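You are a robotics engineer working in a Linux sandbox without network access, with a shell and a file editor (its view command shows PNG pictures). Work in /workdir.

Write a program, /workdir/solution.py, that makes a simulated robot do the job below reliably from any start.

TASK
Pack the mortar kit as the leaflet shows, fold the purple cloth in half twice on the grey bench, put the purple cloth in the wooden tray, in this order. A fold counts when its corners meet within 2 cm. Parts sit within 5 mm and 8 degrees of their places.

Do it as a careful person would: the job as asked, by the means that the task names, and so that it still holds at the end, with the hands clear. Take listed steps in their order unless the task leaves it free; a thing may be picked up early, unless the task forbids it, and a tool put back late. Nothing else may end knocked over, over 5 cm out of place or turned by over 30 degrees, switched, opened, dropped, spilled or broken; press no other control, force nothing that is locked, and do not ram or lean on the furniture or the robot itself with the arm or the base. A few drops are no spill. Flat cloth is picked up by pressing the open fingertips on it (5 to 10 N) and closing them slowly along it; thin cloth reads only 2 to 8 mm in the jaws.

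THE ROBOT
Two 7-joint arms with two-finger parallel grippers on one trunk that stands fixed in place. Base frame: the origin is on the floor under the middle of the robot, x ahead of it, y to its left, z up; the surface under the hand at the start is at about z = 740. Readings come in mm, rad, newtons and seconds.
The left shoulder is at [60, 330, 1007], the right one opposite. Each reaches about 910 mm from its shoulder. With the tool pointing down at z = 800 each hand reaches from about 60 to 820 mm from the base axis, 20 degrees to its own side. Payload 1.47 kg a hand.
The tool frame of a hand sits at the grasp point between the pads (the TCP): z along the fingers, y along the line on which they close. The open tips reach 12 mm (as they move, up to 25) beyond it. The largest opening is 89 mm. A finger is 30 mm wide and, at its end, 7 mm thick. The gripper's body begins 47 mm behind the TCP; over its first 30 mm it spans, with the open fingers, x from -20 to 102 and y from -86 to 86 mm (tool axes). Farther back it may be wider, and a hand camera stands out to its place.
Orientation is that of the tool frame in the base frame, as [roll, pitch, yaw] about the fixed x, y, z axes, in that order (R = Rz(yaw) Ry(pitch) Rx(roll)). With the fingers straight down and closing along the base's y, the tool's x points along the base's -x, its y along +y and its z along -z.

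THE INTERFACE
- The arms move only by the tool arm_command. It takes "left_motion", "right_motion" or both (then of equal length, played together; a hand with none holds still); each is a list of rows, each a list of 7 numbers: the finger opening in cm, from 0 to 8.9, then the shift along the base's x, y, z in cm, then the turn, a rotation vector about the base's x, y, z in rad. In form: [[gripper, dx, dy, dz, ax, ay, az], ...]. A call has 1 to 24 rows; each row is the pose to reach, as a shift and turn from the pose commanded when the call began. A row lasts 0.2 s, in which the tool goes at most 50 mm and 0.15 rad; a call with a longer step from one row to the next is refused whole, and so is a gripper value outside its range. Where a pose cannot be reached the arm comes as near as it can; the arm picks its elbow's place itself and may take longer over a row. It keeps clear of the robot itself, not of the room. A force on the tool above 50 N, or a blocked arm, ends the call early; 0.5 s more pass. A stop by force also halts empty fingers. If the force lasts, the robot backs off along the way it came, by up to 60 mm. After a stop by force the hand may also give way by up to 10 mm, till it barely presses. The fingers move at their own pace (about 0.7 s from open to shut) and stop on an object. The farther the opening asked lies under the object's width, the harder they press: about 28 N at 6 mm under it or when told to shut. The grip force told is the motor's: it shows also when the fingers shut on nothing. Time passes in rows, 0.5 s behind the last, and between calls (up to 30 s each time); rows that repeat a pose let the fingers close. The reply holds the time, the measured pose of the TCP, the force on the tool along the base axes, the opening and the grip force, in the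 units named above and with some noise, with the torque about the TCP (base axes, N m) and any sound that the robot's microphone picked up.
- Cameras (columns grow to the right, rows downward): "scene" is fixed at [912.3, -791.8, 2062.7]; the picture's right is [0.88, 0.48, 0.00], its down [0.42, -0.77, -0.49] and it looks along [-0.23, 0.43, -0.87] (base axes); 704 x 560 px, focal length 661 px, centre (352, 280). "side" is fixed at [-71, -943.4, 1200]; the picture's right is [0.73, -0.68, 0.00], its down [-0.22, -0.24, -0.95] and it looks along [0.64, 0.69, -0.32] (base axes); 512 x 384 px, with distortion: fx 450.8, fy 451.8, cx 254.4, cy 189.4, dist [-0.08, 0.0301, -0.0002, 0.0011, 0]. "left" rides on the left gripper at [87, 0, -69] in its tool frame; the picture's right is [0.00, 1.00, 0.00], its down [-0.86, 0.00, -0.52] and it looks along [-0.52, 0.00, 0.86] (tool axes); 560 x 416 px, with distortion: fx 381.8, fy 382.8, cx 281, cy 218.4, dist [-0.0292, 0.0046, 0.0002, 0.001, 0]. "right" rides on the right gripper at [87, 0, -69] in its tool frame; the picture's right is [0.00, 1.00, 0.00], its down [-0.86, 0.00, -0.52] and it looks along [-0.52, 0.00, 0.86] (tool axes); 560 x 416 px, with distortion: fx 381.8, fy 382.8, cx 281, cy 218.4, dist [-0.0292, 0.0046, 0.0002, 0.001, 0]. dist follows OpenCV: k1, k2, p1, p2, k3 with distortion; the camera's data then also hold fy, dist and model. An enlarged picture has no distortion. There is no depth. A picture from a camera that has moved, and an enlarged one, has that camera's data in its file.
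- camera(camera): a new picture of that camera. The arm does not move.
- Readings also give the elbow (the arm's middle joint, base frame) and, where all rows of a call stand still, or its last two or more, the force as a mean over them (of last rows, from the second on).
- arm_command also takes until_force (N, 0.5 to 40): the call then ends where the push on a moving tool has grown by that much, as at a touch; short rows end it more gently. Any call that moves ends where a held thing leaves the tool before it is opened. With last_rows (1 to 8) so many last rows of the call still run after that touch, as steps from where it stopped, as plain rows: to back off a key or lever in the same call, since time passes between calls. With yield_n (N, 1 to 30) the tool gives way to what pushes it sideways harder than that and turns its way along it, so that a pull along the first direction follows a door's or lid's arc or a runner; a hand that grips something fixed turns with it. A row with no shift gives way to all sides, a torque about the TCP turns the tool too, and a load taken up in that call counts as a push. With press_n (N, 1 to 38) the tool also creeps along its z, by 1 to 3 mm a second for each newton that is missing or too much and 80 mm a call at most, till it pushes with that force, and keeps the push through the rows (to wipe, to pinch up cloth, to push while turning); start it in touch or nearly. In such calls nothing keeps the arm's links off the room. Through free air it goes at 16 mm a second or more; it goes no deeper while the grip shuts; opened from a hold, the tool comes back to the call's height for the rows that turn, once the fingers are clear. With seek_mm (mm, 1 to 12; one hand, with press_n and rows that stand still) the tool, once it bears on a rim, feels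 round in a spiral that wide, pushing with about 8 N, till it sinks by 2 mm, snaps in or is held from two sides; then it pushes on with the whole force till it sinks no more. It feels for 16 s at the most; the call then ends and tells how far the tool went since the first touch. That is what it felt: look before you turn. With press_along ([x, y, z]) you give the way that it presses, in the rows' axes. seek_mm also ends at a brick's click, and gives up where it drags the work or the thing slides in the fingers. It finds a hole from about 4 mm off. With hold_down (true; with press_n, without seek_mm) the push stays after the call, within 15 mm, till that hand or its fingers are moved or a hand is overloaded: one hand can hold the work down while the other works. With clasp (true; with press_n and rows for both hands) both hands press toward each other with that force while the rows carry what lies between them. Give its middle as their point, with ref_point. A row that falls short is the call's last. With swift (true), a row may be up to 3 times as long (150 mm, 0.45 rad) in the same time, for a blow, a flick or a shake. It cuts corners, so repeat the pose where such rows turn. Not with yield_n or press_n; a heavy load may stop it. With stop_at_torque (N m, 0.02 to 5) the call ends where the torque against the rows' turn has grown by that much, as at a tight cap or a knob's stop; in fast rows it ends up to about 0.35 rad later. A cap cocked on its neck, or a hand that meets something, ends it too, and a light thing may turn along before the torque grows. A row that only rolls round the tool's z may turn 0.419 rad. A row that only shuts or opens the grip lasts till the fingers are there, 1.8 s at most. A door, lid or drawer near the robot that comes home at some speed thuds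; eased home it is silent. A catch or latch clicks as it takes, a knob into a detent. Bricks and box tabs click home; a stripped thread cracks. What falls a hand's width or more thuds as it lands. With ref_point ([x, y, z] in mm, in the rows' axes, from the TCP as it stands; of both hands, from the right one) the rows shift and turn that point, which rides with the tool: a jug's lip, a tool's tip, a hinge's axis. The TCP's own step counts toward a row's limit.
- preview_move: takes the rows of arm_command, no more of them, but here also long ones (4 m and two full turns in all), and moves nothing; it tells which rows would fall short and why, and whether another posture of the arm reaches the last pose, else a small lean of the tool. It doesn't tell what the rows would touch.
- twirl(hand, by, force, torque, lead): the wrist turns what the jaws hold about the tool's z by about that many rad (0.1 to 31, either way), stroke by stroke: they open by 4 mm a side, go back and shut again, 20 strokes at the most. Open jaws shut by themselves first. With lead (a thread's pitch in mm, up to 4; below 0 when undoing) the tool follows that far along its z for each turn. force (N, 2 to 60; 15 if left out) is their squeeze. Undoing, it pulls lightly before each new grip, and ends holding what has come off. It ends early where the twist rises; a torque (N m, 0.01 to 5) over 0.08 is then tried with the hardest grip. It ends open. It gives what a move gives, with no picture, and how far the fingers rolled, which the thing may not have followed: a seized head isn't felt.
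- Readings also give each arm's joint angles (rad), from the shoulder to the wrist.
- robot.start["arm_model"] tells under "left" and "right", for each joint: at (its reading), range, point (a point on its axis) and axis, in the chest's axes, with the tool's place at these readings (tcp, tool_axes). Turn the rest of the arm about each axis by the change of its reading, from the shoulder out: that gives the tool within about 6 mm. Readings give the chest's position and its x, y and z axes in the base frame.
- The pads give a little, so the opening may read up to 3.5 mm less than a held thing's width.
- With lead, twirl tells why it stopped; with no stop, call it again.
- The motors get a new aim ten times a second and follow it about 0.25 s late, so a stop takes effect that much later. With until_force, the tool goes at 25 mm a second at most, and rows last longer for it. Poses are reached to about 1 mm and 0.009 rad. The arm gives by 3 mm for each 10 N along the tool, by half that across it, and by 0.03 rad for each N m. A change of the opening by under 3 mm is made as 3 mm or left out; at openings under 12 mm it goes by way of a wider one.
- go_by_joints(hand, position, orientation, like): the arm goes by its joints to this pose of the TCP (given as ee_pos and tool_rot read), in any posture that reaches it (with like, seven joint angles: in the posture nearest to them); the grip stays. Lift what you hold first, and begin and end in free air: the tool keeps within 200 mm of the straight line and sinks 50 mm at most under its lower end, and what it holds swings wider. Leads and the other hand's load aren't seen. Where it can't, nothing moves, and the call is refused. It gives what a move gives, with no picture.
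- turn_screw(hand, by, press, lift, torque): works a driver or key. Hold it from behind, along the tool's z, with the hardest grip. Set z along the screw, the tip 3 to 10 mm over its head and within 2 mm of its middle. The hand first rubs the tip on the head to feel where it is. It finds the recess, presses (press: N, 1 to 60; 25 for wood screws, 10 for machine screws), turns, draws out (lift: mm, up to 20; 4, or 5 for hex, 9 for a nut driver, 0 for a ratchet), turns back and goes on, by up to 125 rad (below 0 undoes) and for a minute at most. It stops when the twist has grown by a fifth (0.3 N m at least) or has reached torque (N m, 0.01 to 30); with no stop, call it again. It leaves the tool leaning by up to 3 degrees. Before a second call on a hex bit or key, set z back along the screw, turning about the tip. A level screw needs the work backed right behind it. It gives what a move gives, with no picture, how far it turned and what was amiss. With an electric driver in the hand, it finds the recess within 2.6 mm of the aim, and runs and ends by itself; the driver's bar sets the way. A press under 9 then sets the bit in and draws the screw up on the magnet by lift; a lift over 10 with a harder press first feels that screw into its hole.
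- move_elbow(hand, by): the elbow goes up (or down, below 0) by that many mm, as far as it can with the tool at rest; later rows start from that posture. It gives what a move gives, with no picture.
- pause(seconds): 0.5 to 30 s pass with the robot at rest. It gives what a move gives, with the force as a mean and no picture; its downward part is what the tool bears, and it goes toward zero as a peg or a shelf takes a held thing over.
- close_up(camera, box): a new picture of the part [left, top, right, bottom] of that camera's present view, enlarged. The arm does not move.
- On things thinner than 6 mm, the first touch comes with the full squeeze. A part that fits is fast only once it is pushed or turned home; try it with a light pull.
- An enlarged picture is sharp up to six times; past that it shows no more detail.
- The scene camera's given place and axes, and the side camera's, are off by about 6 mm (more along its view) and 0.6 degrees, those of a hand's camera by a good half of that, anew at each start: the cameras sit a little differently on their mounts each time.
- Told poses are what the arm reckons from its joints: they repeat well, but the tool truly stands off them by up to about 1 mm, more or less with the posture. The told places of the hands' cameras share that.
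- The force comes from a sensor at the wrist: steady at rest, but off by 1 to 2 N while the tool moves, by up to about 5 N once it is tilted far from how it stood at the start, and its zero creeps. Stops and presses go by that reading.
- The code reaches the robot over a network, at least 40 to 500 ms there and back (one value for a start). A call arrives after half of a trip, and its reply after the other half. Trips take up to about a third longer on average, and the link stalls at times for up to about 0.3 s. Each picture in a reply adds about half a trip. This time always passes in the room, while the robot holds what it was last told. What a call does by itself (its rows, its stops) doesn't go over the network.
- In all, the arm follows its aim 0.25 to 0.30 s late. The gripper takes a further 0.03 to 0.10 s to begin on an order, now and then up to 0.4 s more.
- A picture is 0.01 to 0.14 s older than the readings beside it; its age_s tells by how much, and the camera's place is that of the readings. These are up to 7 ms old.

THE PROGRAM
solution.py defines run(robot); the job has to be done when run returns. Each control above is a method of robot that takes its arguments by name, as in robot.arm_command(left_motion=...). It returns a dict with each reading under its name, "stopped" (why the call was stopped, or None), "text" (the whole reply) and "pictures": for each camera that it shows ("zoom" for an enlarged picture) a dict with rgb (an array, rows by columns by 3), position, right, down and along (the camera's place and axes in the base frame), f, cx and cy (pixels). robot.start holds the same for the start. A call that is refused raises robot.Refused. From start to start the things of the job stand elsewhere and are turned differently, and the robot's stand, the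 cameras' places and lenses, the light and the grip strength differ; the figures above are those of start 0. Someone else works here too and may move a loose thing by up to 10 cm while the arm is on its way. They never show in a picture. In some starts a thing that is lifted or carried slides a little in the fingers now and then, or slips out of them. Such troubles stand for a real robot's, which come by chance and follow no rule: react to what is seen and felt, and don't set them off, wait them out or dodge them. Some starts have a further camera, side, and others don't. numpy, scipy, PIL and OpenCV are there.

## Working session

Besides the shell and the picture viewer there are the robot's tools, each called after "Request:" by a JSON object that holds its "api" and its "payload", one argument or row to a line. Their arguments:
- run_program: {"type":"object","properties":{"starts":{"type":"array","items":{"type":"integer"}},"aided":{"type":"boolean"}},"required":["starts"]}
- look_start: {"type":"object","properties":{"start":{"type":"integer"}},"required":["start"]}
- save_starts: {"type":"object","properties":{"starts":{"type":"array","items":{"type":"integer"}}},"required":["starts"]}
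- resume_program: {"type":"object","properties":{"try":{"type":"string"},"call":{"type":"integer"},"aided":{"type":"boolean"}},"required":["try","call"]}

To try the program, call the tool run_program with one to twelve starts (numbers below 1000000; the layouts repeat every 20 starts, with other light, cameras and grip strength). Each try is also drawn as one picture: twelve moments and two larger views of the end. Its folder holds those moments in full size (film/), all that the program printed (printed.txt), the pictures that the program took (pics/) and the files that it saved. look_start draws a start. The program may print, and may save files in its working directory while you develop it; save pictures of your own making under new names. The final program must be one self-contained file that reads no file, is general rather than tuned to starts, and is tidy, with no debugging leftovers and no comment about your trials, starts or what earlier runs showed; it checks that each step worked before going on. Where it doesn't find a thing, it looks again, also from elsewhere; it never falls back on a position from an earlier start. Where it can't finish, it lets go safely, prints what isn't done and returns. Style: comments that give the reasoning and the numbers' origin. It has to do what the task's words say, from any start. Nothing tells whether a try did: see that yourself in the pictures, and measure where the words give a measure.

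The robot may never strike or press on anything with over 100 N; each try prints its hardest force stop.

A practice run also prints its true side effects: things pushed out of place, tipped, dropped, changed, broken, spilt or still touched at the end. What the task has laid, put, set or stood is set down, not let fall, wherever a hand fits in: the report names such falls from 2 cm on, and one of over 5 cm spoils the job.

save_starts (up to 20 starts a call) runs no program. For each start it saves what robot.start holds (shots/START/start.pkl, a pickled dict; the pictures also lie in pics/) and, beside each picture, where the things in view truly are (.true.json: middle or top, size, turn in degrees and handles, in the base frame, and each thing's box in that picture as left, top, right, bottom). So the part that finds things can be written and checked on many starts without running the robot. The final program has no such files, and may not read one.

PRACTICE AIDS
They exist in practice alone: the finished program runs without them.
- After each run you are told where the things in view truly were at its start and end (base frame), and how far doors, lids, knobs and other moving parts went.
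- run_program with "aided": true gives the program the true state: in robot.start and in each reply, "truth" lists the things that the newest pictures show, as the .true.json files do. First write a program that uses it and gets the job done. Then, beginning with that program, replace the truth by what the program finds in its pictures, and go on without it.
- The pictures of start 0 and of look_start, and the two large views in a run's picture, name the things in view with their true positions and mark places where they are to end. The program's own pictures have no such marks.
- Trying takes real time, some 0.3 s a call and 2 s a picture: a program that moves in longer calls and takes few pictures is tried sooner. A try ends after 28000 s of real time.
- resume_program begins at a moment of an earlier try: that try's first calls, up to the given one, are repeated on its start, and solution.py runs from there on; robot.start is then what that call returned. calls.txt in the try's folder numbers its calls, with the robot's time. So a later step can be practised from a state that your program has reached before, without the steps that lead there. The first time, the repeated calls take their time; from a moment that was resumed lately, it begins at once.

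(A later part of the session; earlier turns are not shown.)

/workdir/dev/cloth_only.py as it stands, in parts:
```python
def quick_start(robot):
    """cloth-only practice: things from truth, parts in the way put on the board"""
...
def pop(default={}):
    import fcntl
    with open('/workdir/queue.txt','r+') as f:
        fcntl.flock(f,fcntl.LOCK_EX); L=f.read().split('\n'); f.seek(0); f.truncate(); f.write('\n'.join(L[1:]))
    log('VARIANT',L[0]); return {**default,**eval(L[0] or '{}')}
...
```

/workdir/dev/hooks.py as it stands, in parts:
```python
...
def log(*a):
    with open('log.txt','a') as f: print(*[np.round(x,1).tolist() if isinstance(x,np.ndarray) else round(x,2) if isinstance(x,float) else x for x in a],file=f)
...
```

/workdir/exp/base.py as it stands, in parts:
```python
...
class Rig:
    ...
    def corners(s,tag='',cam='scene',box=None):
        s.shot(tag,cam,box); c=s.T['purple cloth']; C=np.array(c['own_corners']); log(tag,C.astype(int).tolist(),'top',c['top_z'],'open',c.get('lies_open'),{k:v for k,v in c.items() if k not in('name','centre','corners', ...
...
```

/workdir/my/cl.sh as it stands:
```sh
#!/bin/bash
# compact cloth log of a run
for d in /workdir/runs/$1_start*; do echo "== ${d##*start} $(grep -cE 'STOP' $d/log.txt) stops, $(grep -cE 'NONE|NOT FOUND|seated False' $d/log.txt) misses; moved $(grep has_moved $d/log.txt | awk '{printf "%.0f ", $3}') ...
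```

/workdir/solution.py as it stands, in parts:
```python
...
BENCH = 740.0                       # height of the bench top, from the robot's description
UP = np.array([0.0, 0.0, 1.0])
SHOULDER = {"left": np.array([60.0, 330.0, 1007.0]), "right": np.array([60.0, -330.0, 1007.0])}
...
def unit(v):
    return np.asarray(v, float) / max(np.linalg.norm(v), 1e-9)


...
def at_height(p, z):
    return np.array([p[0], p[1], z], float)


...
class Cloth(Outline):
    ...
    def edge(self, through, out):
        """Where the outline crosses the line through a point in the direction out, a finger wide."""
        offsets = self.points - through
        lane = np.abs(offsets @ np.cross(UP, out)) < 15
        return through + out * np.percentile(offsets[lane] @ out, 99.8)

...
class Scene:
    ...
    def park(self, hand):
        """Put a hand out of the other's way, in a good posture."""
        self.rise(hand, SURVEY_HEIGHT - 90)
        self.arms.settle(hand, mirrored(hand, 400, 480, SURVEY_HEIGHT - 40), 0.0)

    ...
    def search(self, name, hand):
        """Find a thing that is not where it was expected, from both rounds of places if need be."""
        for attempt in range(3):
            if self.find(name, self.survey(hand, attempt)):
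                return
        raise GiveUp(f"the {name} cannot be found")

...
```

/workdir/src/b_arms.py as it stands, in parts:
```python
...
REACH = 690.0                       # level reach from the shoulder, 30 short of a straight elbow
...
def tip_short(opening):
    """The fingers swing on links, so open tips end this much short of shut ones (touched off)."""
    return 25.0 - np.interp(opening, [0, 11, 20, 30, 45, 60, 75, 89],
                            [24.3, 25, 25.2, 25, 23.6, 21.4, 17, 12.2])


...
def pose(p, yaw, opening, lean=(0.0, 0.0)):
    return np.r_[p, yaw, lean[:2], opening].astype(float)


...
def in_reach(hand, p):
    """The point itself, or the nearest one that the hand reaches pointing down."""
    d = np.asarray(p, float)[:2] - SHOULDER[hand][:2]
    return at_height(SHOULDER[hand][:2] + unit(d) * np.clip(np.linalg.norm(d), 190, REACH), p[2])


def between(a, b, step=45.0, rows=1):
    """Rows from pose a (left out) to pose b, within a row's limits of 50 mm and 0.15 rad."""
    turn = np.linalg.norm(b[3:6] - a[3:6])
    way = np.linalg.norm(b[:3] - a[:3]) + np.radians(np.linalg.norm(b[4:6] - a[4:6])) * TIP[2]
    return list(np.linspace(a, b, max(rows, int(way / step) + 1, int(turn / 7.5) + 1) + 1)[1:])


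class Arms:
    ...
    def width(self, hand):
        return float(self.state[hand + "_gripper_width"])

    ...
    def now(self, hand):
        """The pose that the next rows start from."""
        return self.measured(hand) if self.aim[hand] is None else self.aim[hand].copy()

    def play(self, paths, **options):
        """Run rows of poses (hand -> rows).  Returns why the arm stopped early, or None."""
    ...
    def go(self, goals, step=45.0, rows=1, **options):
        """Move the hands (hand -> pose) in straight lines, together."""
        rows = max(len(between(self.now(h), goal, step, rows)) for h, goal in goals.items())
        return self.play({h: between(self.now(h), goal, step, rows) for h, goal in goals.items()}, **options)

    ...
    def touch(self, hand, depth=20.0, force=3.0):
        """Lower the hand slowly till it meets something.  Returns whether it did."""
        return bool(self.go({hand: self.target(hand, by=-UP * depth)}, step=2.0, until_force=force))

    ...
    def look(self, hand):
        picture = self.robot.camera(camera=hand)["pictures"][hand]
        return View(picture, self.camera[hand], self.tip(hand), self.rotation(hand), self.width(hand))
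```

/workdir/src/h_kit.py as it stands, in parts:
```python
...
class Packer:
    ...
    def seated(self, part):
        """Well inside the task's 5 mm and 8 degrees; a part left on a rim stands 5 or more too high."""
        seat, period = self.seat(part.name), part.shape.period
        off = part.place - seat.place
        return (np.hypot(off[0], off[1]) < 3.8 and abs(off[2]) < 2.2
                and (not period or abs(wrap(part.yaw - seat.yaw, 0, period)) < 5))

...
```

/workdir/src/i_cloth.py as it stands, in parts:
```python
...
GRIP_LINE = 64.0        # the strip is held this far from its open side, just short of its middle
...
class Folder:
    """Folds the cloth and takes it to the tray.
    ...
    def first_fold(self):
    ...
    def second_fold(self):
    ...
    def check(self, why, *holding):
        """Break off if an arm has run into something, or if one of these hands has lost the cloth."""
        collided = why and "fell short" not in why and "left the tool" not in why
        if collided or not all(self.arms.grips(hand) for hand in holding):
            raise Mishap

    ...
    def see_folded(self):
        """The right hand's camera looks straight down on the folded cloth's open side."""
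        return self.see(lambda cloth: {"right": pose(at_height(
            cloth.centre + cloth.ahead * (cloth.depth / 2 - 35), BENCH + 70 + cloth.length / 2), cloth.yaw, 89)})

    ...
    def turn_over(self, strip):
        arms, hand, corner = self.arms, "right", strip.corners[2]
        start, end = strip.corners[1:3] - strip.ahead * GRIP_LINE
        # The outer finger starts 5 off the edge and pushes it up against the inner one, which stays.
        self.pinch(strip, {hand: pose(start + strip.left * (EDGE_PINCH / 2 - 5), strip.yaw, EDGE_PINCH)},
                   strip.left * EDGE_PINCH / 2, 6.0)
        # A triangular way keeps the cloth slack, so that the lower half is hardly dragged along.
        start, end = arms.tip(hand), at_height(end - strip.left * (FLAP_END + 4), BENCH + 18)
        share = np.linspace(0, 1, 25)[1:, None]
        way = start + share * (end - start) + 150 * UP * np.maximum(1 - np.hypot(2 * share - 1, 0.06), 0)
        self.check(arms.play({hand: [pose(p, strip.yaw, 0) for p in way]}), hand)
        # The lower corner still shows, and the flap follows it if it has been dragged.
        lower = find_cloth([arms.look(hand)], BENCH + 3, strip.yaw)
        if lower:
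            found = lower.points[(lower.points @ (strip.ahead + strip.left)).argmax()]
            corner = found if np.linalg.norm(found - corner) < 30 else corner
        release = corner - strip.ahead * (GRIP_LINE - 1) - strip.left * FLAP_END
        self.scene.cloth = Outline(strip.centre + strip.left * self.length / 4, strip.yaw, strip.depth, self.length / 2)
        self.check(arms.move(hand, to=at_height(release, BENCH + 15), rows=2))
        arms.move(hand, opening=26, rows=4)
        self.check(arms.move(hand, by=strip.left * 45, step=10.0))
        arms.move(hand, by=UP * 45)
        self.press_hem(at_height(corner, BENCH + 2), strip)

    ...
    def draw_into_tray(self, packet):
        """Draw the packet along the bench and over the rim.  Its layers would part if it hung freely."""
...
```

```bash
cd /workdir && python - <<'E'
def sub(p,*pairs):
    s=open(p).read()
    for a,b in pairs:
        assert s.count(a)==1,(p,a,s.count(a))
        s=s.replace(a,b)
    open(p,'w').write(s)
sub('src/b_arms.py',
('''    d = np.asarray(p, float)[:2] - SHOULDER[hand][:2]
    return at_height(SHOULDER[hand][:2] + unit(d) * np.clip(np.linalg.norm(d), 190, REACH), p[2])
''','''    d = np.asarray(p, float) - SHOULDER[hand]
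    # The wrist is 272 above the fingertips and 76 short of them; upper arm and forearm add up to 649.
    most = min(REACH, 76 + np.sqrt(630 ** 2 - (d[2] + 272) ** 2))
    return at_height(SHOULDER[hand][:2] + unit(d[:2]) * np.clip(np.linalg.norm(d[:2]), 190, most), p[2])
'''))
sub('src/h_kit.py',("abs(off[2]) < 2.2","abs(off[2]) < 3.2"))
sub('src/i_cloth.py',("(GRIP_LINE - 1)","(GRIP_LINE + 1)"))
E
cat > dev/h2.py <<'E'
def nip(self, packet):
    V=self.V; arms, left, lean = self.arms, packet.left, V['lean']
    nose = at_height(packet.edge(packet.corners[2] - packet.ahead * V['back'], -left), BENCH)
    fingers = left * np.sin(np.radians(lean)) - UP * np.cos(np.radians(lean))
    closing = np.cross(fingers, packet.ahead); closing *= np.sign(closing[2])
    def lower_finger_at(inside, height, opening):
        gap = max(opening, 7.0)
        tip = nose + left * inside + UP * (height + 7 * closing[2]) + closing * gap / 2 + fingers * tip_short(gap)
        return pose(tip, packet.yaw, opening, left * lean)
    def holder_at(inside, height): return pose(nose + left * inside + UP * height, packet.yaw, 0, -left * 20)
    W=V['W']
    self.check(arms.go({"right": lower_finger_at(-10, 60, W)}))
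    self.check(arms.go({"left": holder_at(140, 110)}))
    self.check(arms.go({"left": holder_at(V['hold'], 16), "right": lower_finger_at(-10, 7, W)}))
    arms.touch("left", force=8.0); arms.touch("right", force=2.0)
    bench = arms.tip("right")[2] - lower_finger_at(-10, 0, W)[2]
    arms.look('right','nip')
    for k,push in enumerate(V['push']):
        arms.go({"right": lower_finger_at(push, bench, W)}, rows=5)
        if k==0: arms.look('right','nip')
        shut = lower_finger_at(push+V['more'], bench + V['up'], 0); t=arms.state['t']
        why = arms.play({"right": between(arms.now("right"), shut, rows=V['n']) + [shut] * 3})
        log('   shut',push,arms.width('right'),round(arms.state['t']-t,1)); arms.look('right','nip')
        if arms.width('right')>V['ok'] or k==len(V['push'])-1: break
        arms.go({"right": lower_finger_at(push+V['more'], bench, W)}, rows=4)
    arms.go({"left": holder_at(110, 60)}); self.scene.park("left"); self.check(why, "right")
Folder.nip=nip
def run(robot):
    V=pop(dict(lean=52.,back=62,W=24,hold=80,push=(14,20),more=4,up=3,n=5,ok=9.5))
    scene=quick_start(robot); f=Folder(scene); f.V=V; f.even_up=lambda a:True
    f.first_fold(); f.second_fold(); f.draw_into_tray(f.scene.cloth); f.see_folded()
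E
cat > my/nip.sh <<'E'
#!/bin/bash
python - $@ <<'P'
import sys,glob,re
for r in sys.argv[1:]:
  rows=[]
  for d in sorted(glob.glob(f'/workdir/runs/{r}_start*')):
    L=open(d+'/log.txt').read(); v=re.search('VARIANT(.*)',L).group(1).strip()
    S=[(int(a),eval(b)) for a,b in re.findall(r'SPREAD (\d+) (\[\[.*?\]\])',L)]
    sh=re.findall(r'shut (\d+) ([\d.]+) ([\d.]+)',L)
    if len(S)<2: rows.append((v,d[-3:],'incomplete',sh)); continue
    a,b=S[0][1],S[-1][1]
    rows.append((v,d.split('start')[1],' '.join('/'.join(s) for s in sh),'bench',S[0][0],a[0],a[1][1],'tray',S[-1][0],'d1',[b[0][i]-a[0][i] for i in range(2)],'d2',b[1][1]-a[1][1],'d3',b[2][1]-a[2][1]))
  for x in sorted(rows): print(*x)
P
E
chmod +x my/nip.sh; cat src/*.py dev/hooks.py dev/chooks.py dev/cloth_only.py dev/h2.py > solution.py; : > queue.txt
```

```text
(no output)
```

Request:
{"api": "run_program", "payload": {
  "starts": [61,53,57,59,44,48,49,34,38,55,41,33],
  "aided": true
}}

```text
start 61: the program ran to its end; ended at 247 s after 117 calls; force stops 0; side effects: none; picture: runs/047_start61/film.png
truly, at the start (base frame, mm): brass mortar middle [526.0, 528.0, 762.0], turned -14.0 degrees; cup sieve middle [450.0, 276.0, 754.0], turned 8.0 degrees; knobbed cover middle [378.0, 105.0, 754.0], turned 73.0 degrees; brass pestle middle [371.0, 436.0, 751.0], turned -60.0 degrees; small brush middle [315.0, 214.0, 747.0], turned 116.0 degrees; powder scoop middle [346.0, -62.0, 748.0], turned -166.0 degrees; purple cloth middle [565.0, -69.0, 741.0], its own corners [[407.0, -245.0, 741.0], [689.0, -263.0, 741.0], [717.0, 100.0, 741.0], [434.0, 117.0, 741.0]], 100% lying open; grey bench top [620.0, -50.0, 740.0], turned -90.0 degrees; wipe tray top [612.0, -449.0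, 745.0], turned -116.0 degrees; kit board middle [587.0, 278.0, 754.0], turned -90.0 degrees; wooden tray middle [612.0, -449.0, 755.0], turned -116.0 degrees
truly, at the end (base frame, mm): brass mortar middle [526.0, 528.0, 762.0], turned -14.0 degrees; cup sieve middle [450.0, 276.0, 754.0], turned 8.0 degrees; knobbed cover middle [585.0, 265.0, 781.0], turned 42.0 degrees; brass pestle middle [371.0, 436.0, 751.0], turned -60.0 degrees; small brush middle [322.0, 230.0, 747.0], turned 121.0 degrees; powder scoop middle [527.0, 257.0, 776.0], turned 90.0 degrees; purple cloth middle [603.0, -449.0, 749.0], its own corners [[696.0, -409.0, 757.0], [694.0, -403.0, 752.0], [697.0, -379.0, 748.0], [694.0, -383.0, 746.0]], 29% lying open; grey bench top [620.0, -50.0, 740.0], turned -90.0 degrees; wipe tray top [612.0, -449.0, 745.0], turned -116.0 degrees; wooden tray middle [612.0, -449.0, 755.0], turned -116.0 degrees; kit board middle [587.0, 278.0, 754.0], turned -90.0 degrees

start 53: the program ran to its end; ended at 201 s after 114 calls; force stops 0; side effects: none; picture: runs/047_start53/film.png
truly, at the start (base frame, mm): brass mortar middle [377.0, 415.0, 762.0], turned 178.0 degrees; cup sieve middle [390.0, 298.0, 754.0], turned 89.0 degrees; knobbed cover middle [388.0, 495.0, 754.0], turned 169.0 degrees; brass pestle middle [250.0, 411.0, 751.0], turned 95.0 degrees; small brush middle [314.0, 242.0, 747.0], turned -103.0 degrees; powder scoop middle [241.0, 251.0, 748.0], turned -79.0 degrees; purple cloth middle [517.0, 7.0, 741.0], its own corners [[343.0, -155.0, 741.0], [623.0, -197.0, 741.0], [682.0, 162.0, 741.0], [402.0, 203.0, 741.0]], 100% lying open; grey bench top [570.0, 0.0, 740.0], turned -90.0 degrees; wipe tray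 top [551.0, -394.0, 745.0], turned -105.0 degrees; kit board middle [537.0, 328.0, 754.0], turned -90.0 degrees; kit leaflet middle [800.0, 321.0, 873.0], turned -88.0 degrees
truly, at the end (base frame, mm): brass mortar middle [377.0, 415.0, 762.0], turned 178.0 degrees; cup sieve middle [595.0, 308.0, 780.0], turned 59.0 degrees; knobbed cover middle [388.0, 495.0, 754.0], turned 169.0 degrees; brass pestle middle [250.0, 411.0, 751.0], turned 95.0 degrees; small brush middle [532.0, 310.0, 775.0], turned -88.0 degrees; powder scoop middle [478.0, 308.0, 776.0], turned -90.0 degrees; purple cloth middle [553.0, -393.0, 750.0], its own corners [[644.0, -331.0, 757.0], [640.0, -328.0, 752.0], [642.0, -328.0, 748.0], [639.0, -333.0, 746.0]], 27% lying open; grey bench top [570.0, 0.0, 740.0], turned -90.0 degrees; wipe tray top [551.0, -394.0, 745.0], turned -105.0 degrees; wooden tray middle [551.0, -394.0, 755.0], turned -105.0 degrees; kit board middle [537.0, 328.0, 754.0], turned -90.0 degrees

start 57: the program ran to its end; ended at 230 s after 117 calls; force stops 2, the hardest at 50 N; side effects: none; picture: runs/047_start57/film.png
truly, at the start (base frame, mm): brass mortar middle [390.0, 412.0, 762.0], turned 37.0 degrees; cup sieve middle [493.0, 412.0, 754.0], turned 82.0 degrees; knobbed cover middle [485.0, 306.0, 754.0], turned 95.0 degrees; brass pestle middle [371.0, 556.0, 751.0], turned -144.0 degrees; small brush middle [385.0, 299.0, 747.0], turned -51.0 degrees; powder scoop middle [411.0, 108.0, 748.0], turned 49.0 degrees; purple cloth middle [636.0, 29.0, 741.0], its own corners [[483.0, -152.0, 741.0], [766.0, -161.0, 741.0], [783.0, 202.0, 741.0], [499.0, 210.0, 741.0]], 100% lying open; grey bench top [670.0, 50.0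, 740.0], turned -90.0 degrees; wipe tray top [673.0, -351.0, 745.0], turned -74.0 degrees; kit board middle [637.0, 378.0, 754.0], turned -90.0 degrees; wooden tray middle [673.0, -351.0, 755.0], turned -74.0 degrees
truly, at the end (base frame, mm): brass mortar middle [390.0, 412.0, 762.0], turned 37.0 degrees; cup sieve middle [493.0, 412.0, 754.0], turned 82.0 degrees; knobbed cover middle [633.0, 359.0, 782.0], turned 66.0 degrees; brass pestle middle [371.0, 556.0, 751.0], turned -144.0 degrees; small brush middle [439.0, 331.0, 747.0], turned -103.0 degrees; powder scoop middle [577.0, 359.0, 775.0], turned -90.0 degrees; purple cloth middle [671.0, -360.0, 750.0], its own corners [[711.0, -263.0, 757.0], [705.0, -262.0, 751.0], [708.0, -252.0, 748.0], [707.0, -256.0, 746.0]], 28% lying open; grey bench top [670.0, 50.0, 740.0], turned -90.0 degrees; wipe tray top [673.0, -351.0, 745.0], turned -74.0 degrees; wooden tray middle [673.0, -351.0, 755.0], turned -74.0 degrees; kit board middle [637.0, 378.0, 754.0], turned -90.0 degrees

start 59: the program ran to its end; ended at 225 s after 113 calls; force stops 1, the hardest at 50 N; side effects: none; picture: runs/047_start59/film.png
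truly, at the start (base frame, mm): brass mortar middle [446.0, 418.0, 762.0], turned 20.0 degrees; cup sieve middle [393.0, 317.0, 754.0], turned 90.0 degrees; knobbed cover middle [434.0, 240.0, 754.0], turned 85.0 degrees; brass pestle middle [363.0, 476.0, 751.0], turned -90.0 degrees; small brush middle [313.0, 196.0, 747.0], turned -64.0 degrees; powder scoop middle [342.0, -1.0, 748.0], turned -173.0 degrees; purple cloth middle [567.0, -1.0, 741.0], its own corners [[399.0, -168.0, 741.0], [680.0, -201.0, 741.0], [728.0, 159.0, 741.0], [446.0, 191.0, 741.0]], 100% lying open; grey bench top [620.0, 0.0, 740.0], turned -90.0 degrees; wipe tray top [531.0, -381.0, 745.0], turned -115.0 degrees; kit board middle [587.0, 328.0, 754.0], turned -90.0 degrees; wooden tray middle [531.0, -381.0, 755.0], turned -115.0 degrees
truly, at the end (base frame, mm): brass mortar middle [446.0, 418.0, 762.0], turned 20.0 degrees; cup sieve middle [393.0, 317.0, 754.0], turned 90.0 degrees; knobbed cover middle [583.0, 309.0, 782.0], turned 55.0 degrees; brass pestle middle [363.0, 476.0, 751.0], turned -90.0 degrees; small brush middle [318.0, 196.0, 747.0], turned -64.0 degrees; powder scoop middle [527.0, 310.0, 776.0], turned 91.0 degrees; purple cloth middle [528.0, -379.0, 750.0], its own corners [[623.0, -319.0, 754.0], [619.0, -320.0, 751.0], [622.0, -323.0, 748.0], [619.0, -330.0, 746.0]], 27% lying open; grey bench top [620.0, 0.0, 740.0], turned -90.0 degrees; wipe tray top [531.0, -381.0, 745.0], turned -115.0 degrees; wooden tray middle [531.0, -381.0, 755.0], turned -115.0 degrees; kit board middle [587.0, 328.0, 754.0], turned -90.0 degrees

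start 44: the program ran to its end; ended at 227 s after 114 calls; force stops 2, the hardest at 50 N; side effects: none; picture: runs/047_start44/film.png
truly, at the start (base frame, mm): brass mortar middle [533.0, 458.0, 762.0], turned 109.0 degrees; cup sieve middle [337.0, 235.0, 754.0], turned -91.0 degrees; knobbed cover middle [378.0, 127.0, 754.0], turned -105.0 degrees; brass pestle middle [368.0, 399.0, 751.0], turned 16.0 degrees; small brush middle [279.0, 122.0, 747.0], turned 77.0 degrees; powder scoop middle [337.0, -7.0, 748.0], turned 92.0 degrees; purple cloth middle [531.0, -132.0, 741.0], its own corners [[360.0, -297.0, 741.0], [640.0, -333.0, 741.0], [694.0, 25.0, 741.0], [413.0, 63.0, 741.0]], 100% lying open; grey bench top [570.0, -100.0, 740.0], turned -90.0 degrees; wipe tray top [475.0, -450.0, 745.0], turned -80.0 degrees; kit board middle [537.0, 228.0, 754.0], turned -90.0 degrees; kit leaflet middle [798.0, 249.0, 873.0], turned -86.0 degrees; wooden tray middle [475.0, -450.0, 755.0], turned -80.0 degrees
truly, at the end (base frame, mm): brass mortar middle [533.0, 458.0, 762.0], turned 109.0 degrees; cup sieve middle [337.0, 235.0, 754.0], turned -91.0 degrees; knobbed cover middle [533.0, 216.0, 781.0], turned -127.0 degrees; brass pestle middle [368.0, 399.0, 751.0], turned 16.0 degrees; small brush middle [278.0, 123.0, 747.0], turned 77.0 degrees; powder scoop middle [477.0, 209.0, 776.0], turned 90.0 degrees; purple cloth middle [481.0, -446.0, 750.0], its own corners [[536.0, -351.0, 754.0], [534.0, -352.0, 751.0], [537.0, -350.0, 748.0], [536.0, -356.0, 746.0]], 27% lying open; grey bench top [570.0, -100.0, 740.0], turned -90.0 degrees; wipe tray top [475.0, -450.0, 745.0], turned -80.0 degrees; wooden tray middle [475.0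, -450.0, 755.0], turned -80.0 degrees; kit board middle [537.0, 228.0, 754.0], turned -90.0 degrees

start 48: the program ran to its end; ended at 215 s after 113 calls; force stops 1, the hardest at 50 N; side effects: none; picture: runs/047_start48/film.png
truly, at the start (base frame, mm): brass mortar middle [469.0, 489.0, 762.0], turned 50.0 degrees; cup sieve middle [410.0, 322.0, 754.0], turned 80.0 degrees; knobbed cover middle [425.0, 239.0, 754.0], turned 88.0 degrees; brass pestle middle [389.0, 463.0, 751.0], turned -92.0 degrees; small brush middle [337.0, 242.0, 747.0], turned 85.0 degrees; powder scoop middle [335.0, 117.0, 748.0], turned -145.0 degrees; purple cloth middle [578.0, -1.0, 741.0], its own corners [[412.0, -170.0, 741.0], [693.0, -201.0, 741.0], [738.0, 160.0, 741.0], [456.0, 190.0, 741.0]], 100% lying open; grey bench top [620.0, 0.0, 740.0], turned -90.0 degrees; wipe tray top [612.0, -380.0, 745.0], turned -97.0 degrees; kit board middle [587.0, 328.0, 754.0], turned -90.0 degrees
truly, at the end (base frame, mm): brass mortar middle [469.0, 489.0, 762.0], turned 50.0 degrees; cup sieve middle [410.0, 322.0, 754.0], turned 80.0 degrees; knobbed cover middle [583.0, 309.0, 782.0], turned 59.0 degrees; brass pestle middle [389.0, 463.0, 751.0], turned -92.0 degrees; small brush middle [474.0, 306.0, 747.0], turned 93.0 degrees; powder scoop middle [528.0, 308.0, 776.0], turned 90.0 degrees; purple cloth middle [616.0, -378.0, 750.0], its own corners [[697.0, -303.0, 756.0], [694.0, -302.0, 753.0], [697.0, -302.0, 748.0], [695.0, -308.0, 746.0]], 27% lying open; grey bench top [620.0, 0.0, 740.0], turned -90.0 degrees; wipe tray top [612.0, -380.0, 745.0], turned -97.0 degrees; wooden tray middle [612.0, -380.0, 755.0], turned -97.0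 degrees; kit board middle [587.0, 327.0, 754.0], turned -90.0 degrees

start 49: the program ran to its end; ended at 209 s after 113 calls; force stops 1, the hardest at 50 N; side effects: none; picture: runs/047_start49/film.png
truly, at the start (base frame, mm): brass mortar middle [372.0, 303.0, 762.0], turned 136.0 degrees; cup sieve middle [449.0, 218.0, 754.0], turned 92.0 degrees; knobbed cover middle [430.0, 101.0, 754.0], turned 107.0 degrees; brass pestle middle [331.0, 64.0, 751.0], turned -134.0 degrees; small brush middle [325.0, 182.0, 747.0], turned -137.0 degrees; powder scoop middle [343.0, -82.0, 748.0], turned -172.0 degrees; purple cloth middle [566.0, -169.0, 741.0], its own corners [[407.0, -345.0, 741.0], [689.0, -363.0, 741.0], [717.0, 0.0, 741.0], [434.0, 17.0, 741.0]], 100% lying open; grey bench top [620.0, -150.0, 740.0], turned -90.0 degrees; wipe tray top [432.0, -495.0, 745.0], turned -95.0 degrees; kit board middle [587.0, 178.0, 754.0], turned -90.0 degrees; wooden tray middle [432.0, -495.0, 755.0], turned -95.0 degrees; kit leaflet middle [829.0, 237.0, 873.0], turned -88.0 degrees
truly, at the end (base frame, mm): brass mortar middle [372.0, 303.0, 762.0], turned 136.0 degrees; cup sieve middle [449.0, 218.0, 754.0], turned 92.0 degrees; knobbed cover middle [584.0, 159.0, 782.0], turned 77.0 degrees; brass pestle middle [645.0, 157.0, 775.0], turned 85.0 degrees; small brush middle [325.0, 182.0, 747.0], turned -137.0 degrees; powder scoop middle [527.0, 157.0, 776.0], turned 90.0 degrees; purple cloth middle [438.0, -494.0, 750.0], its own corners [[513.0, -413.0, 755.0], [512.0, -415.0, 751.0], [517.0, -415.0, 748.0], [514.0, -421.0, 746.0]], 27% lying open; grey bench top [620.0, -150.0, 740.0], turned -90.0 degrees; wipe tray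 top [432.0, -495.0, 745.0], turned -95.0 degrees; wooden tray middle [432.0, -495.0, 755.0], turned -95.0 degrees; kit board middle [587.0, 178.0, 754.0], turned -90.0 degrees

start 34: the program ran to its end; ended at 255 s after 113 calls; force stops 0; side effects: none; picture: runs/047_start34/film.png
truly, at the start (base frame, mm): brass mortar middle [638.0, 470.0, 762.0], turned 99.0 degrees; cup sieve middle [415.0, 199.0, 754.0], turned -25.0 degrees; knobbed cover middle [399.0, 486.0, 754.0], turned -56.0 degrees; brass pestle middle [493.0, 373.0, 751.0], turned 80.0 degrees; small brush middle [528.0, 205.0, 747.0], turned 165.0 degrees; powder scoop middle [429.0, -18.0, 748.0], turned 137.0 degrees; purple cloth middle [665.0, -69.0, 741.0], its own corners [[506.0, -246.0, 741.0], [789.0, -263.0, 741.0], [817.0, 99.0, 741.0], [534.0, 117.0, 741.0]], 100% lying open; grey bench top [720.0, -50.0, 740.0], turned -90.0 degrees; wipe tray top [718.0, -461.0, 745.0], turned -103.0 degrees; kit board middle [687.0, 278.0, 754.0], turned -90.0 degrees
truly, at the end (base frame, mm): brass mortar middle [638.0, 470.0, 762.0], turned 99.0 degrees; cup sieve middle [400.0, 136.0, 754.0], turned -53.0 degrees; knobbed cover middle [399.0, 486.0, 754.0], turned -56.0 degrees; brass pestle middle [493.0, 373.0, 751.0], turned 80.0 degrees; small brush middle [661.0, 256.0, 775.0], turned 87.0 degrees; powder scoop middle [625.0, 260.0, 776.0], turned 89.0 degrees; purple cloth middle [719.0, -459.0, 750.0], its own corners [[804.0, -386.0, 755.0], [800.0, -386.0, 752.0], [804.0, -388.0, 748.0], [802.0, -396.0, 746.0]], 28% lying open; grey bench top [720.0, -50.0, 740.0], turned -90.0 degrees; wipe tray top [718.0, -461.0, 745.0], turned -103.0 degrees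; wooden tray middle [718.0, -461.0, 755.0], turned -103.0 degrees; kit board middle [687.0, 278.0, 754.0], turned -90.0 degrees

start 38: the program ran to its end; ended at 214 s after 113 calls; force stops 1, the hardest at 50 N; side effects: none; picture: runs/047_start38/film.png
truly, at the start (base frame, mm): brass mortar middle [508.0, 440.0, 762.0], turned -49.0 degrees; cup sieve middle [313.0, 455.0, 754.0], turned 15.0 degrees; knobbed cover middle [275.0, 67.0, 754.0], turned 180.0 degrees; brass pestle middle [352.0, 337.0, 751.0], turned 118.0 degrees; small brush middle [373.0, 164.0, 747.0], turned -122.0 degrees; powder scoop middle [304.0, -77.0, 748.0], turned -157.0 degrees; purple cloth middle [515.0, -119.0, 741.0], its own corners [[357.0, -295.0, 741.0], [639.0, -313.0, 741.0], [667.0, 50.0, 741.0], [384.0, 67.0, 741.0]], 100% lying open; grey bench top [570.0, -100.0, 740.0], turned -90.0 degrees; wipe tray top [411.0, -502.0, 745.0], turned -66.0 degrees; kit board middle [537.0, 228.0, 754.0], turned -90.0 degrees; kit leaflet middle [753.0, 283.0, 873.0], turned -94.0 degrees; wooden tray middle [411.0, -502.0, 755.0], turned -66.0 degrees
truly, at the end (base frame, mm): brass mortar middle [508.0, 440.0, 762.0], turned -49.0 degrees; cup sieve middle [313.0, 455.0, 754.0], turned 15.0 degrees; knobbed cover middle [533.0, 221.0, 781.0], turned 146.0 degrees; brass pestle middle [352.0, 337.0, 751.0], turned 118.0 degrees; small brush middle [528.0, 189.0, 786.0], turned 139.0 degrees; powder scoop middle [479.0, 207.0, 777.0], turned 90.0 degrees; purple cloth middle [416.0, -498.0, 750.0], its own corners [[446.0, -392.0, 754.0], [446.0, -393.0, 751.0], [448.0, -391.0, 748.0], [449.0, -397.0, 746.0]], 27% lying open; grey bench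 top [570.0, -100.0, 740.0], turned -90.0 degrees; wipe tray top [411.0, -502.0, 745.0], turned -66.0 degrees; wooden tray middle [411.0, -502.0, 755.0], turned -66.0 degrees; kit board middle [537.0, 228.0, 754.0], turned -90.0 degrees; kit leaflet middle [753.0, 283.0, 873.0], turned -94.0 degrees

start 55: the program ran to its end; ended at 204 s after 113 calls; force stops 2, the hardest at 50 N; side effects: none; picture: runs/047_start55/film.png
truly, at the start (base frame, mm): brass mortar middle [337.0, 468.0, 762.0], turned -6.0 degrees; cup sieve middle [515.0, 455.0, 754.0], turned 116.0 degrees; knobbed cover middle [415.0, 151.0, 754.0], turned 178.0 degrees; brass pestle middle [416.0, 332.0, 751.0], turned 128.0 degrees; small brush middle [305.0, 149.0, 747.0], turned 94.0 degrees; powder scoop middle [379.0, 33.0, 748.0], turned 115.0 degrees; purple cloth middle [564.0, -79.0, 741.0], its own corners [[404.0, -253.0, 741.0], [685.0, -274.0, 741.0], [718.0, 88.0, 741.0], [435.0, 108.0, 741.0]], 100% lying open; grey bench top [620.0, -50.0, 740.0], turned -90.0 degrees; wipe tray top [545.0, -453.0, 745.0], turned -119.0 degrees; kit board middle [587.0, 278.0, 754.0], turned -90.0 degrees; wooden tray middle [545.0, -453.0, 755.0], turned -119.0 degrees
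truly, at the end (base frame, mm): brass mortar middle [337.0, 468.0, 762.0], turned -6.0 degrees; cup sieve middle [515.0, 455.0, 754.0], turned 116.0 degrees; knobbed cover middle [583.0, 266.0, 781.0], turned 149.0 degrees; brass pestle middle [416.0, 332.0, 751.0], turned 128.0 degrees; small brush middle [469.0, 275.0, 747.0], turned 86.0 degrees; powder scoop middle [527.0, 260.0, 776.0], turned 90.0 degrees; purple cloth middle [549.0, -452.0, 750.0], its own corners [[651.0, -411.0, 755.0], [649.0, -410.0, 754.0], [651.0, -410.0, 748.0], [648.0, -415.0, 746.0]], 27% lying open; grey bench top [620.0, -50.0, 740.0], turned -90.0 degrees; wipe tray top [545.0, -453.0, 745.0], turned -119.0 degrees; wooden tray middle [545.0, -453.0, 755.0], turned -119.0 degrees; kit board middle [587.0, 278.0, 754.0], turned -90.0 degrees

start 41: the program ran to its end; ended at 216 s after 113 calls; force stops 2, the hardest at 50 N; side effects: none; picture: runs/047_start41/film.png
truly, at the start (base frame, mm): brass mortar middle [526.0, 528.0, 762.0], turned -14.0 degrees; cup sieve middle [450.0, 276.0, 754.0], turned 8.0 degrees; knobbed cover middle [378.0, 105.0, 754.0], turned 73.0 degrees; brass pestle middle [371.0, 436.0, 751.0], turned -60.0 degrees; small brush middle [315.0, 214.0, 747.0], turned 116.0 degrees; powder scoop middle [346.0, -62.0, 748.0], turned -166.0 degrees; purple cloth middle [565.0, -69.0, 741.0], its own corners [[407.0, -245.0, 741.0], [689.0, -263.0, 741.0], [717.0, 100.0, 741.0], [434.0, 117.0, 741.0]], 100% lying open; grey bench top [620.0, -50.0, 740.0], turned -90.0 degrees; wipe tray top [612.0, -449.0, 745.0], turned -116.0 degrees; kit board middle [587.0, 278.0, 754.0], turned -90.0 degrees; kit leaflet middle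 [843.0, 308.0, 873.0], turned -93.0 degrees; wooden tray middle [612.0, -449.0, 755.0], turned -116.0 degrees
truly, at the end (base frame, mm): brass mortar middle [526.0, 528.0, 762.0], turned -14.0 degrees; cup sieve middle [449.0, 287.0, 754.0], turned 11.0 degrees; knobbed cover middle [582.0, 259.0, 781.0], turned 44.0 degrees; brass pestle middle [371.0, 436.0, 751.0], turned -60.0 degrees; small brush middle [413.0, 361.0, 747.0], turned 71.0 degrees; powder scoop middle [527.0, 258.0, 776.0], turned 90.0 degrees; purple cloth middle [614.0, -449.0, 750.0], its own corners [[713.0, -397.0, 754.0], [710.0, -398.0, 752.0], [712.0, -399.0, 748.0], [709.0, -405.0, 746.0]], 28% lying open; grey bench top [620.0, -50.0, 740.0], turned -90.0 degrees; wipe tray top [612.0, -449.0, 745.0], turned -116.0 degrees; wooden tray middle [612.0, -449.0, 755.0], turned -116.0 degrees; kit board middle [587.0, 278.0, 754.0], turned -90.0 degrees

start 33: the program ran to its end; ended at 230 s after 114 calls; force stops 0; side effects: none; picture: runs/047_start33/film.png
truly, at the start (base frame, mm): brass mortar middle [377.0, 415.0, 762.0], turned 178.0 degrees; cup sieve middle [390.0, 298.0, 754.0], turned 89.0 degrees; knobbed cover middle [388.0, 495.0, 754.0], turned 169.0 degrees; brass pestle middle [250.0, 411.0, 751.0], turned 95.0 degrees; small brush middle [314.0, 242.0, 747.0], turned -103.0 degrees; powder scoop middle [241.0, 251.0, 748.0], turned -79.0 degrees; purple cloth middle [517.0, 7.0, 741.0], its own corners [[343.0, -155.0, 741.0], [623.0, -197.0, 741.0], [682.0, 162.0, 741.0], [402.0, 203.0, 741.0]], 100% lying open; grey bench top [570.0, 0.0, 740.0], turned -90.0 degrees; wipe tray top [551.0, -394.0, 745.0], turned -105.0 degrees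; kit board middle [537.0, 328.0, 754.0], turned -90.0 degrees; wooden tray middle [551.0, -394.0, 755.0], turned -105.0 degrees
truly, at the end (base frame, mm): brass mortar middle [377.0, 415.0, 762.0], turned 178.0 degrees; cup sieve middle [596.0, 308.0, 782.0], turned 58.0 degrees; knobbed cover middle [388.0, 495.0, 754.0], turned 169.0 degrees; brass pestle middle [250.0, 411.0, 751.0], turned 95.0 degrees; small brush middle [534.0, 309.0, 774.0], turned -91.0 degrees; powder scoop middle [477.0, 309.0, 777.0], turned -90.0 degrees; purple cloth middle [557.0, -394.0, 750.0], its own corners [[645.0, -329.0, 755.0], [643.0, -329.0, 751.0], [648.0, -330.0, 748.0], [645.0, -336.0, 746.0]], 27% lying open; grey bench top [570.0, 0.0, 740.0], turned -90.0 degrees; wipe tray top [551.0, -394.0, 745.0], turned -105.0 degrees; wooden tray middle [551.0, -394.0, 755.0], turned -105.0 degrees; kit board middle [537.0, 328.0, 754.0], turned -90.0 degrees
```

```bash
cd /workdir; my/nip.sh 047
```

```text
 33 14/10.8/7.9 bench 15 [-4, 11, 10] 8 tray 11 d1 [2, -4] d2 -2 d3 3
 34 14/11.2/3.9 bench 16 [-1, 13, 9] 10 tray 14 d1 [1, -3] d2 -1 d3 3
 38 14/11.2/8.1 bench 14 [-2, 11, 9] 7 tray 10 d1 [1, -5] d2 -2 d3 1
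 41 14/10.8/3.4 bench 14 [0, 12, 8] 9 tray 12 d1 [0, -3] d2 -2 d3 2
 44 14/11.2/3.4 bench 17 [-4, 14, 9] 8 tray 9 d1 [5, -9] d2 -4 d3 0
 48 14/11.2/3.3 bench 16 [-1, 11, 12] 9 tray 11 d1 [2, -6] d2 -3 d3 0
 49 14/11.2/2.9 bench 16 [-2, 12, 10] 9 tray 12 d1 [0, -4] d2 -3 d3 1
 53 14/11.2/2.8 bench 17 [-2, 13, 11] 8 tray 12 d1 [6, -10] d2 -3 d3 1
 55 14/11.2/3.0 bench 15 [-4, 11, 10] 6 tray 10 d1 [4, -6] d2 -1 d3 1
 57 14/8.2/3.5 20/3.5/2.9 bench 12 [-2, 6, 10] 5 tray 15 d1 [4, -14] d2 -10 d3 -1
 59 14/11.2/3.5 bench 17 [-4, 14, 9] 8 tray 14 d1 [3, -2] d2 1 d3 3
 61 14/5.3/13.1 20/4.3/7.9 bench 12 [-6, 2, 10] 4 tray 31 d1 [17, -26] d2 -23 d3 -1
```

```bash
cd /workdir && ls && wc -l src/*.py && ls runs | tail -5
```

```text
dev
exp
my
pics
queue.txt
runs
shots
solution.py
src
start0
   48 src/a_head.py
  164 src/b_arms.py
  125 src/c_view.py
   78 src/d_calib.py
  185 src/e_shapes.py
  184 src/f_things.py
  125 src/g_scene.py
  282 src/h_kit.py
  341 src/i_cloth.py
   20 src/j_run.py
 1552 total
047_start53
047_start55
047_start57
047_start59
047_start61
```

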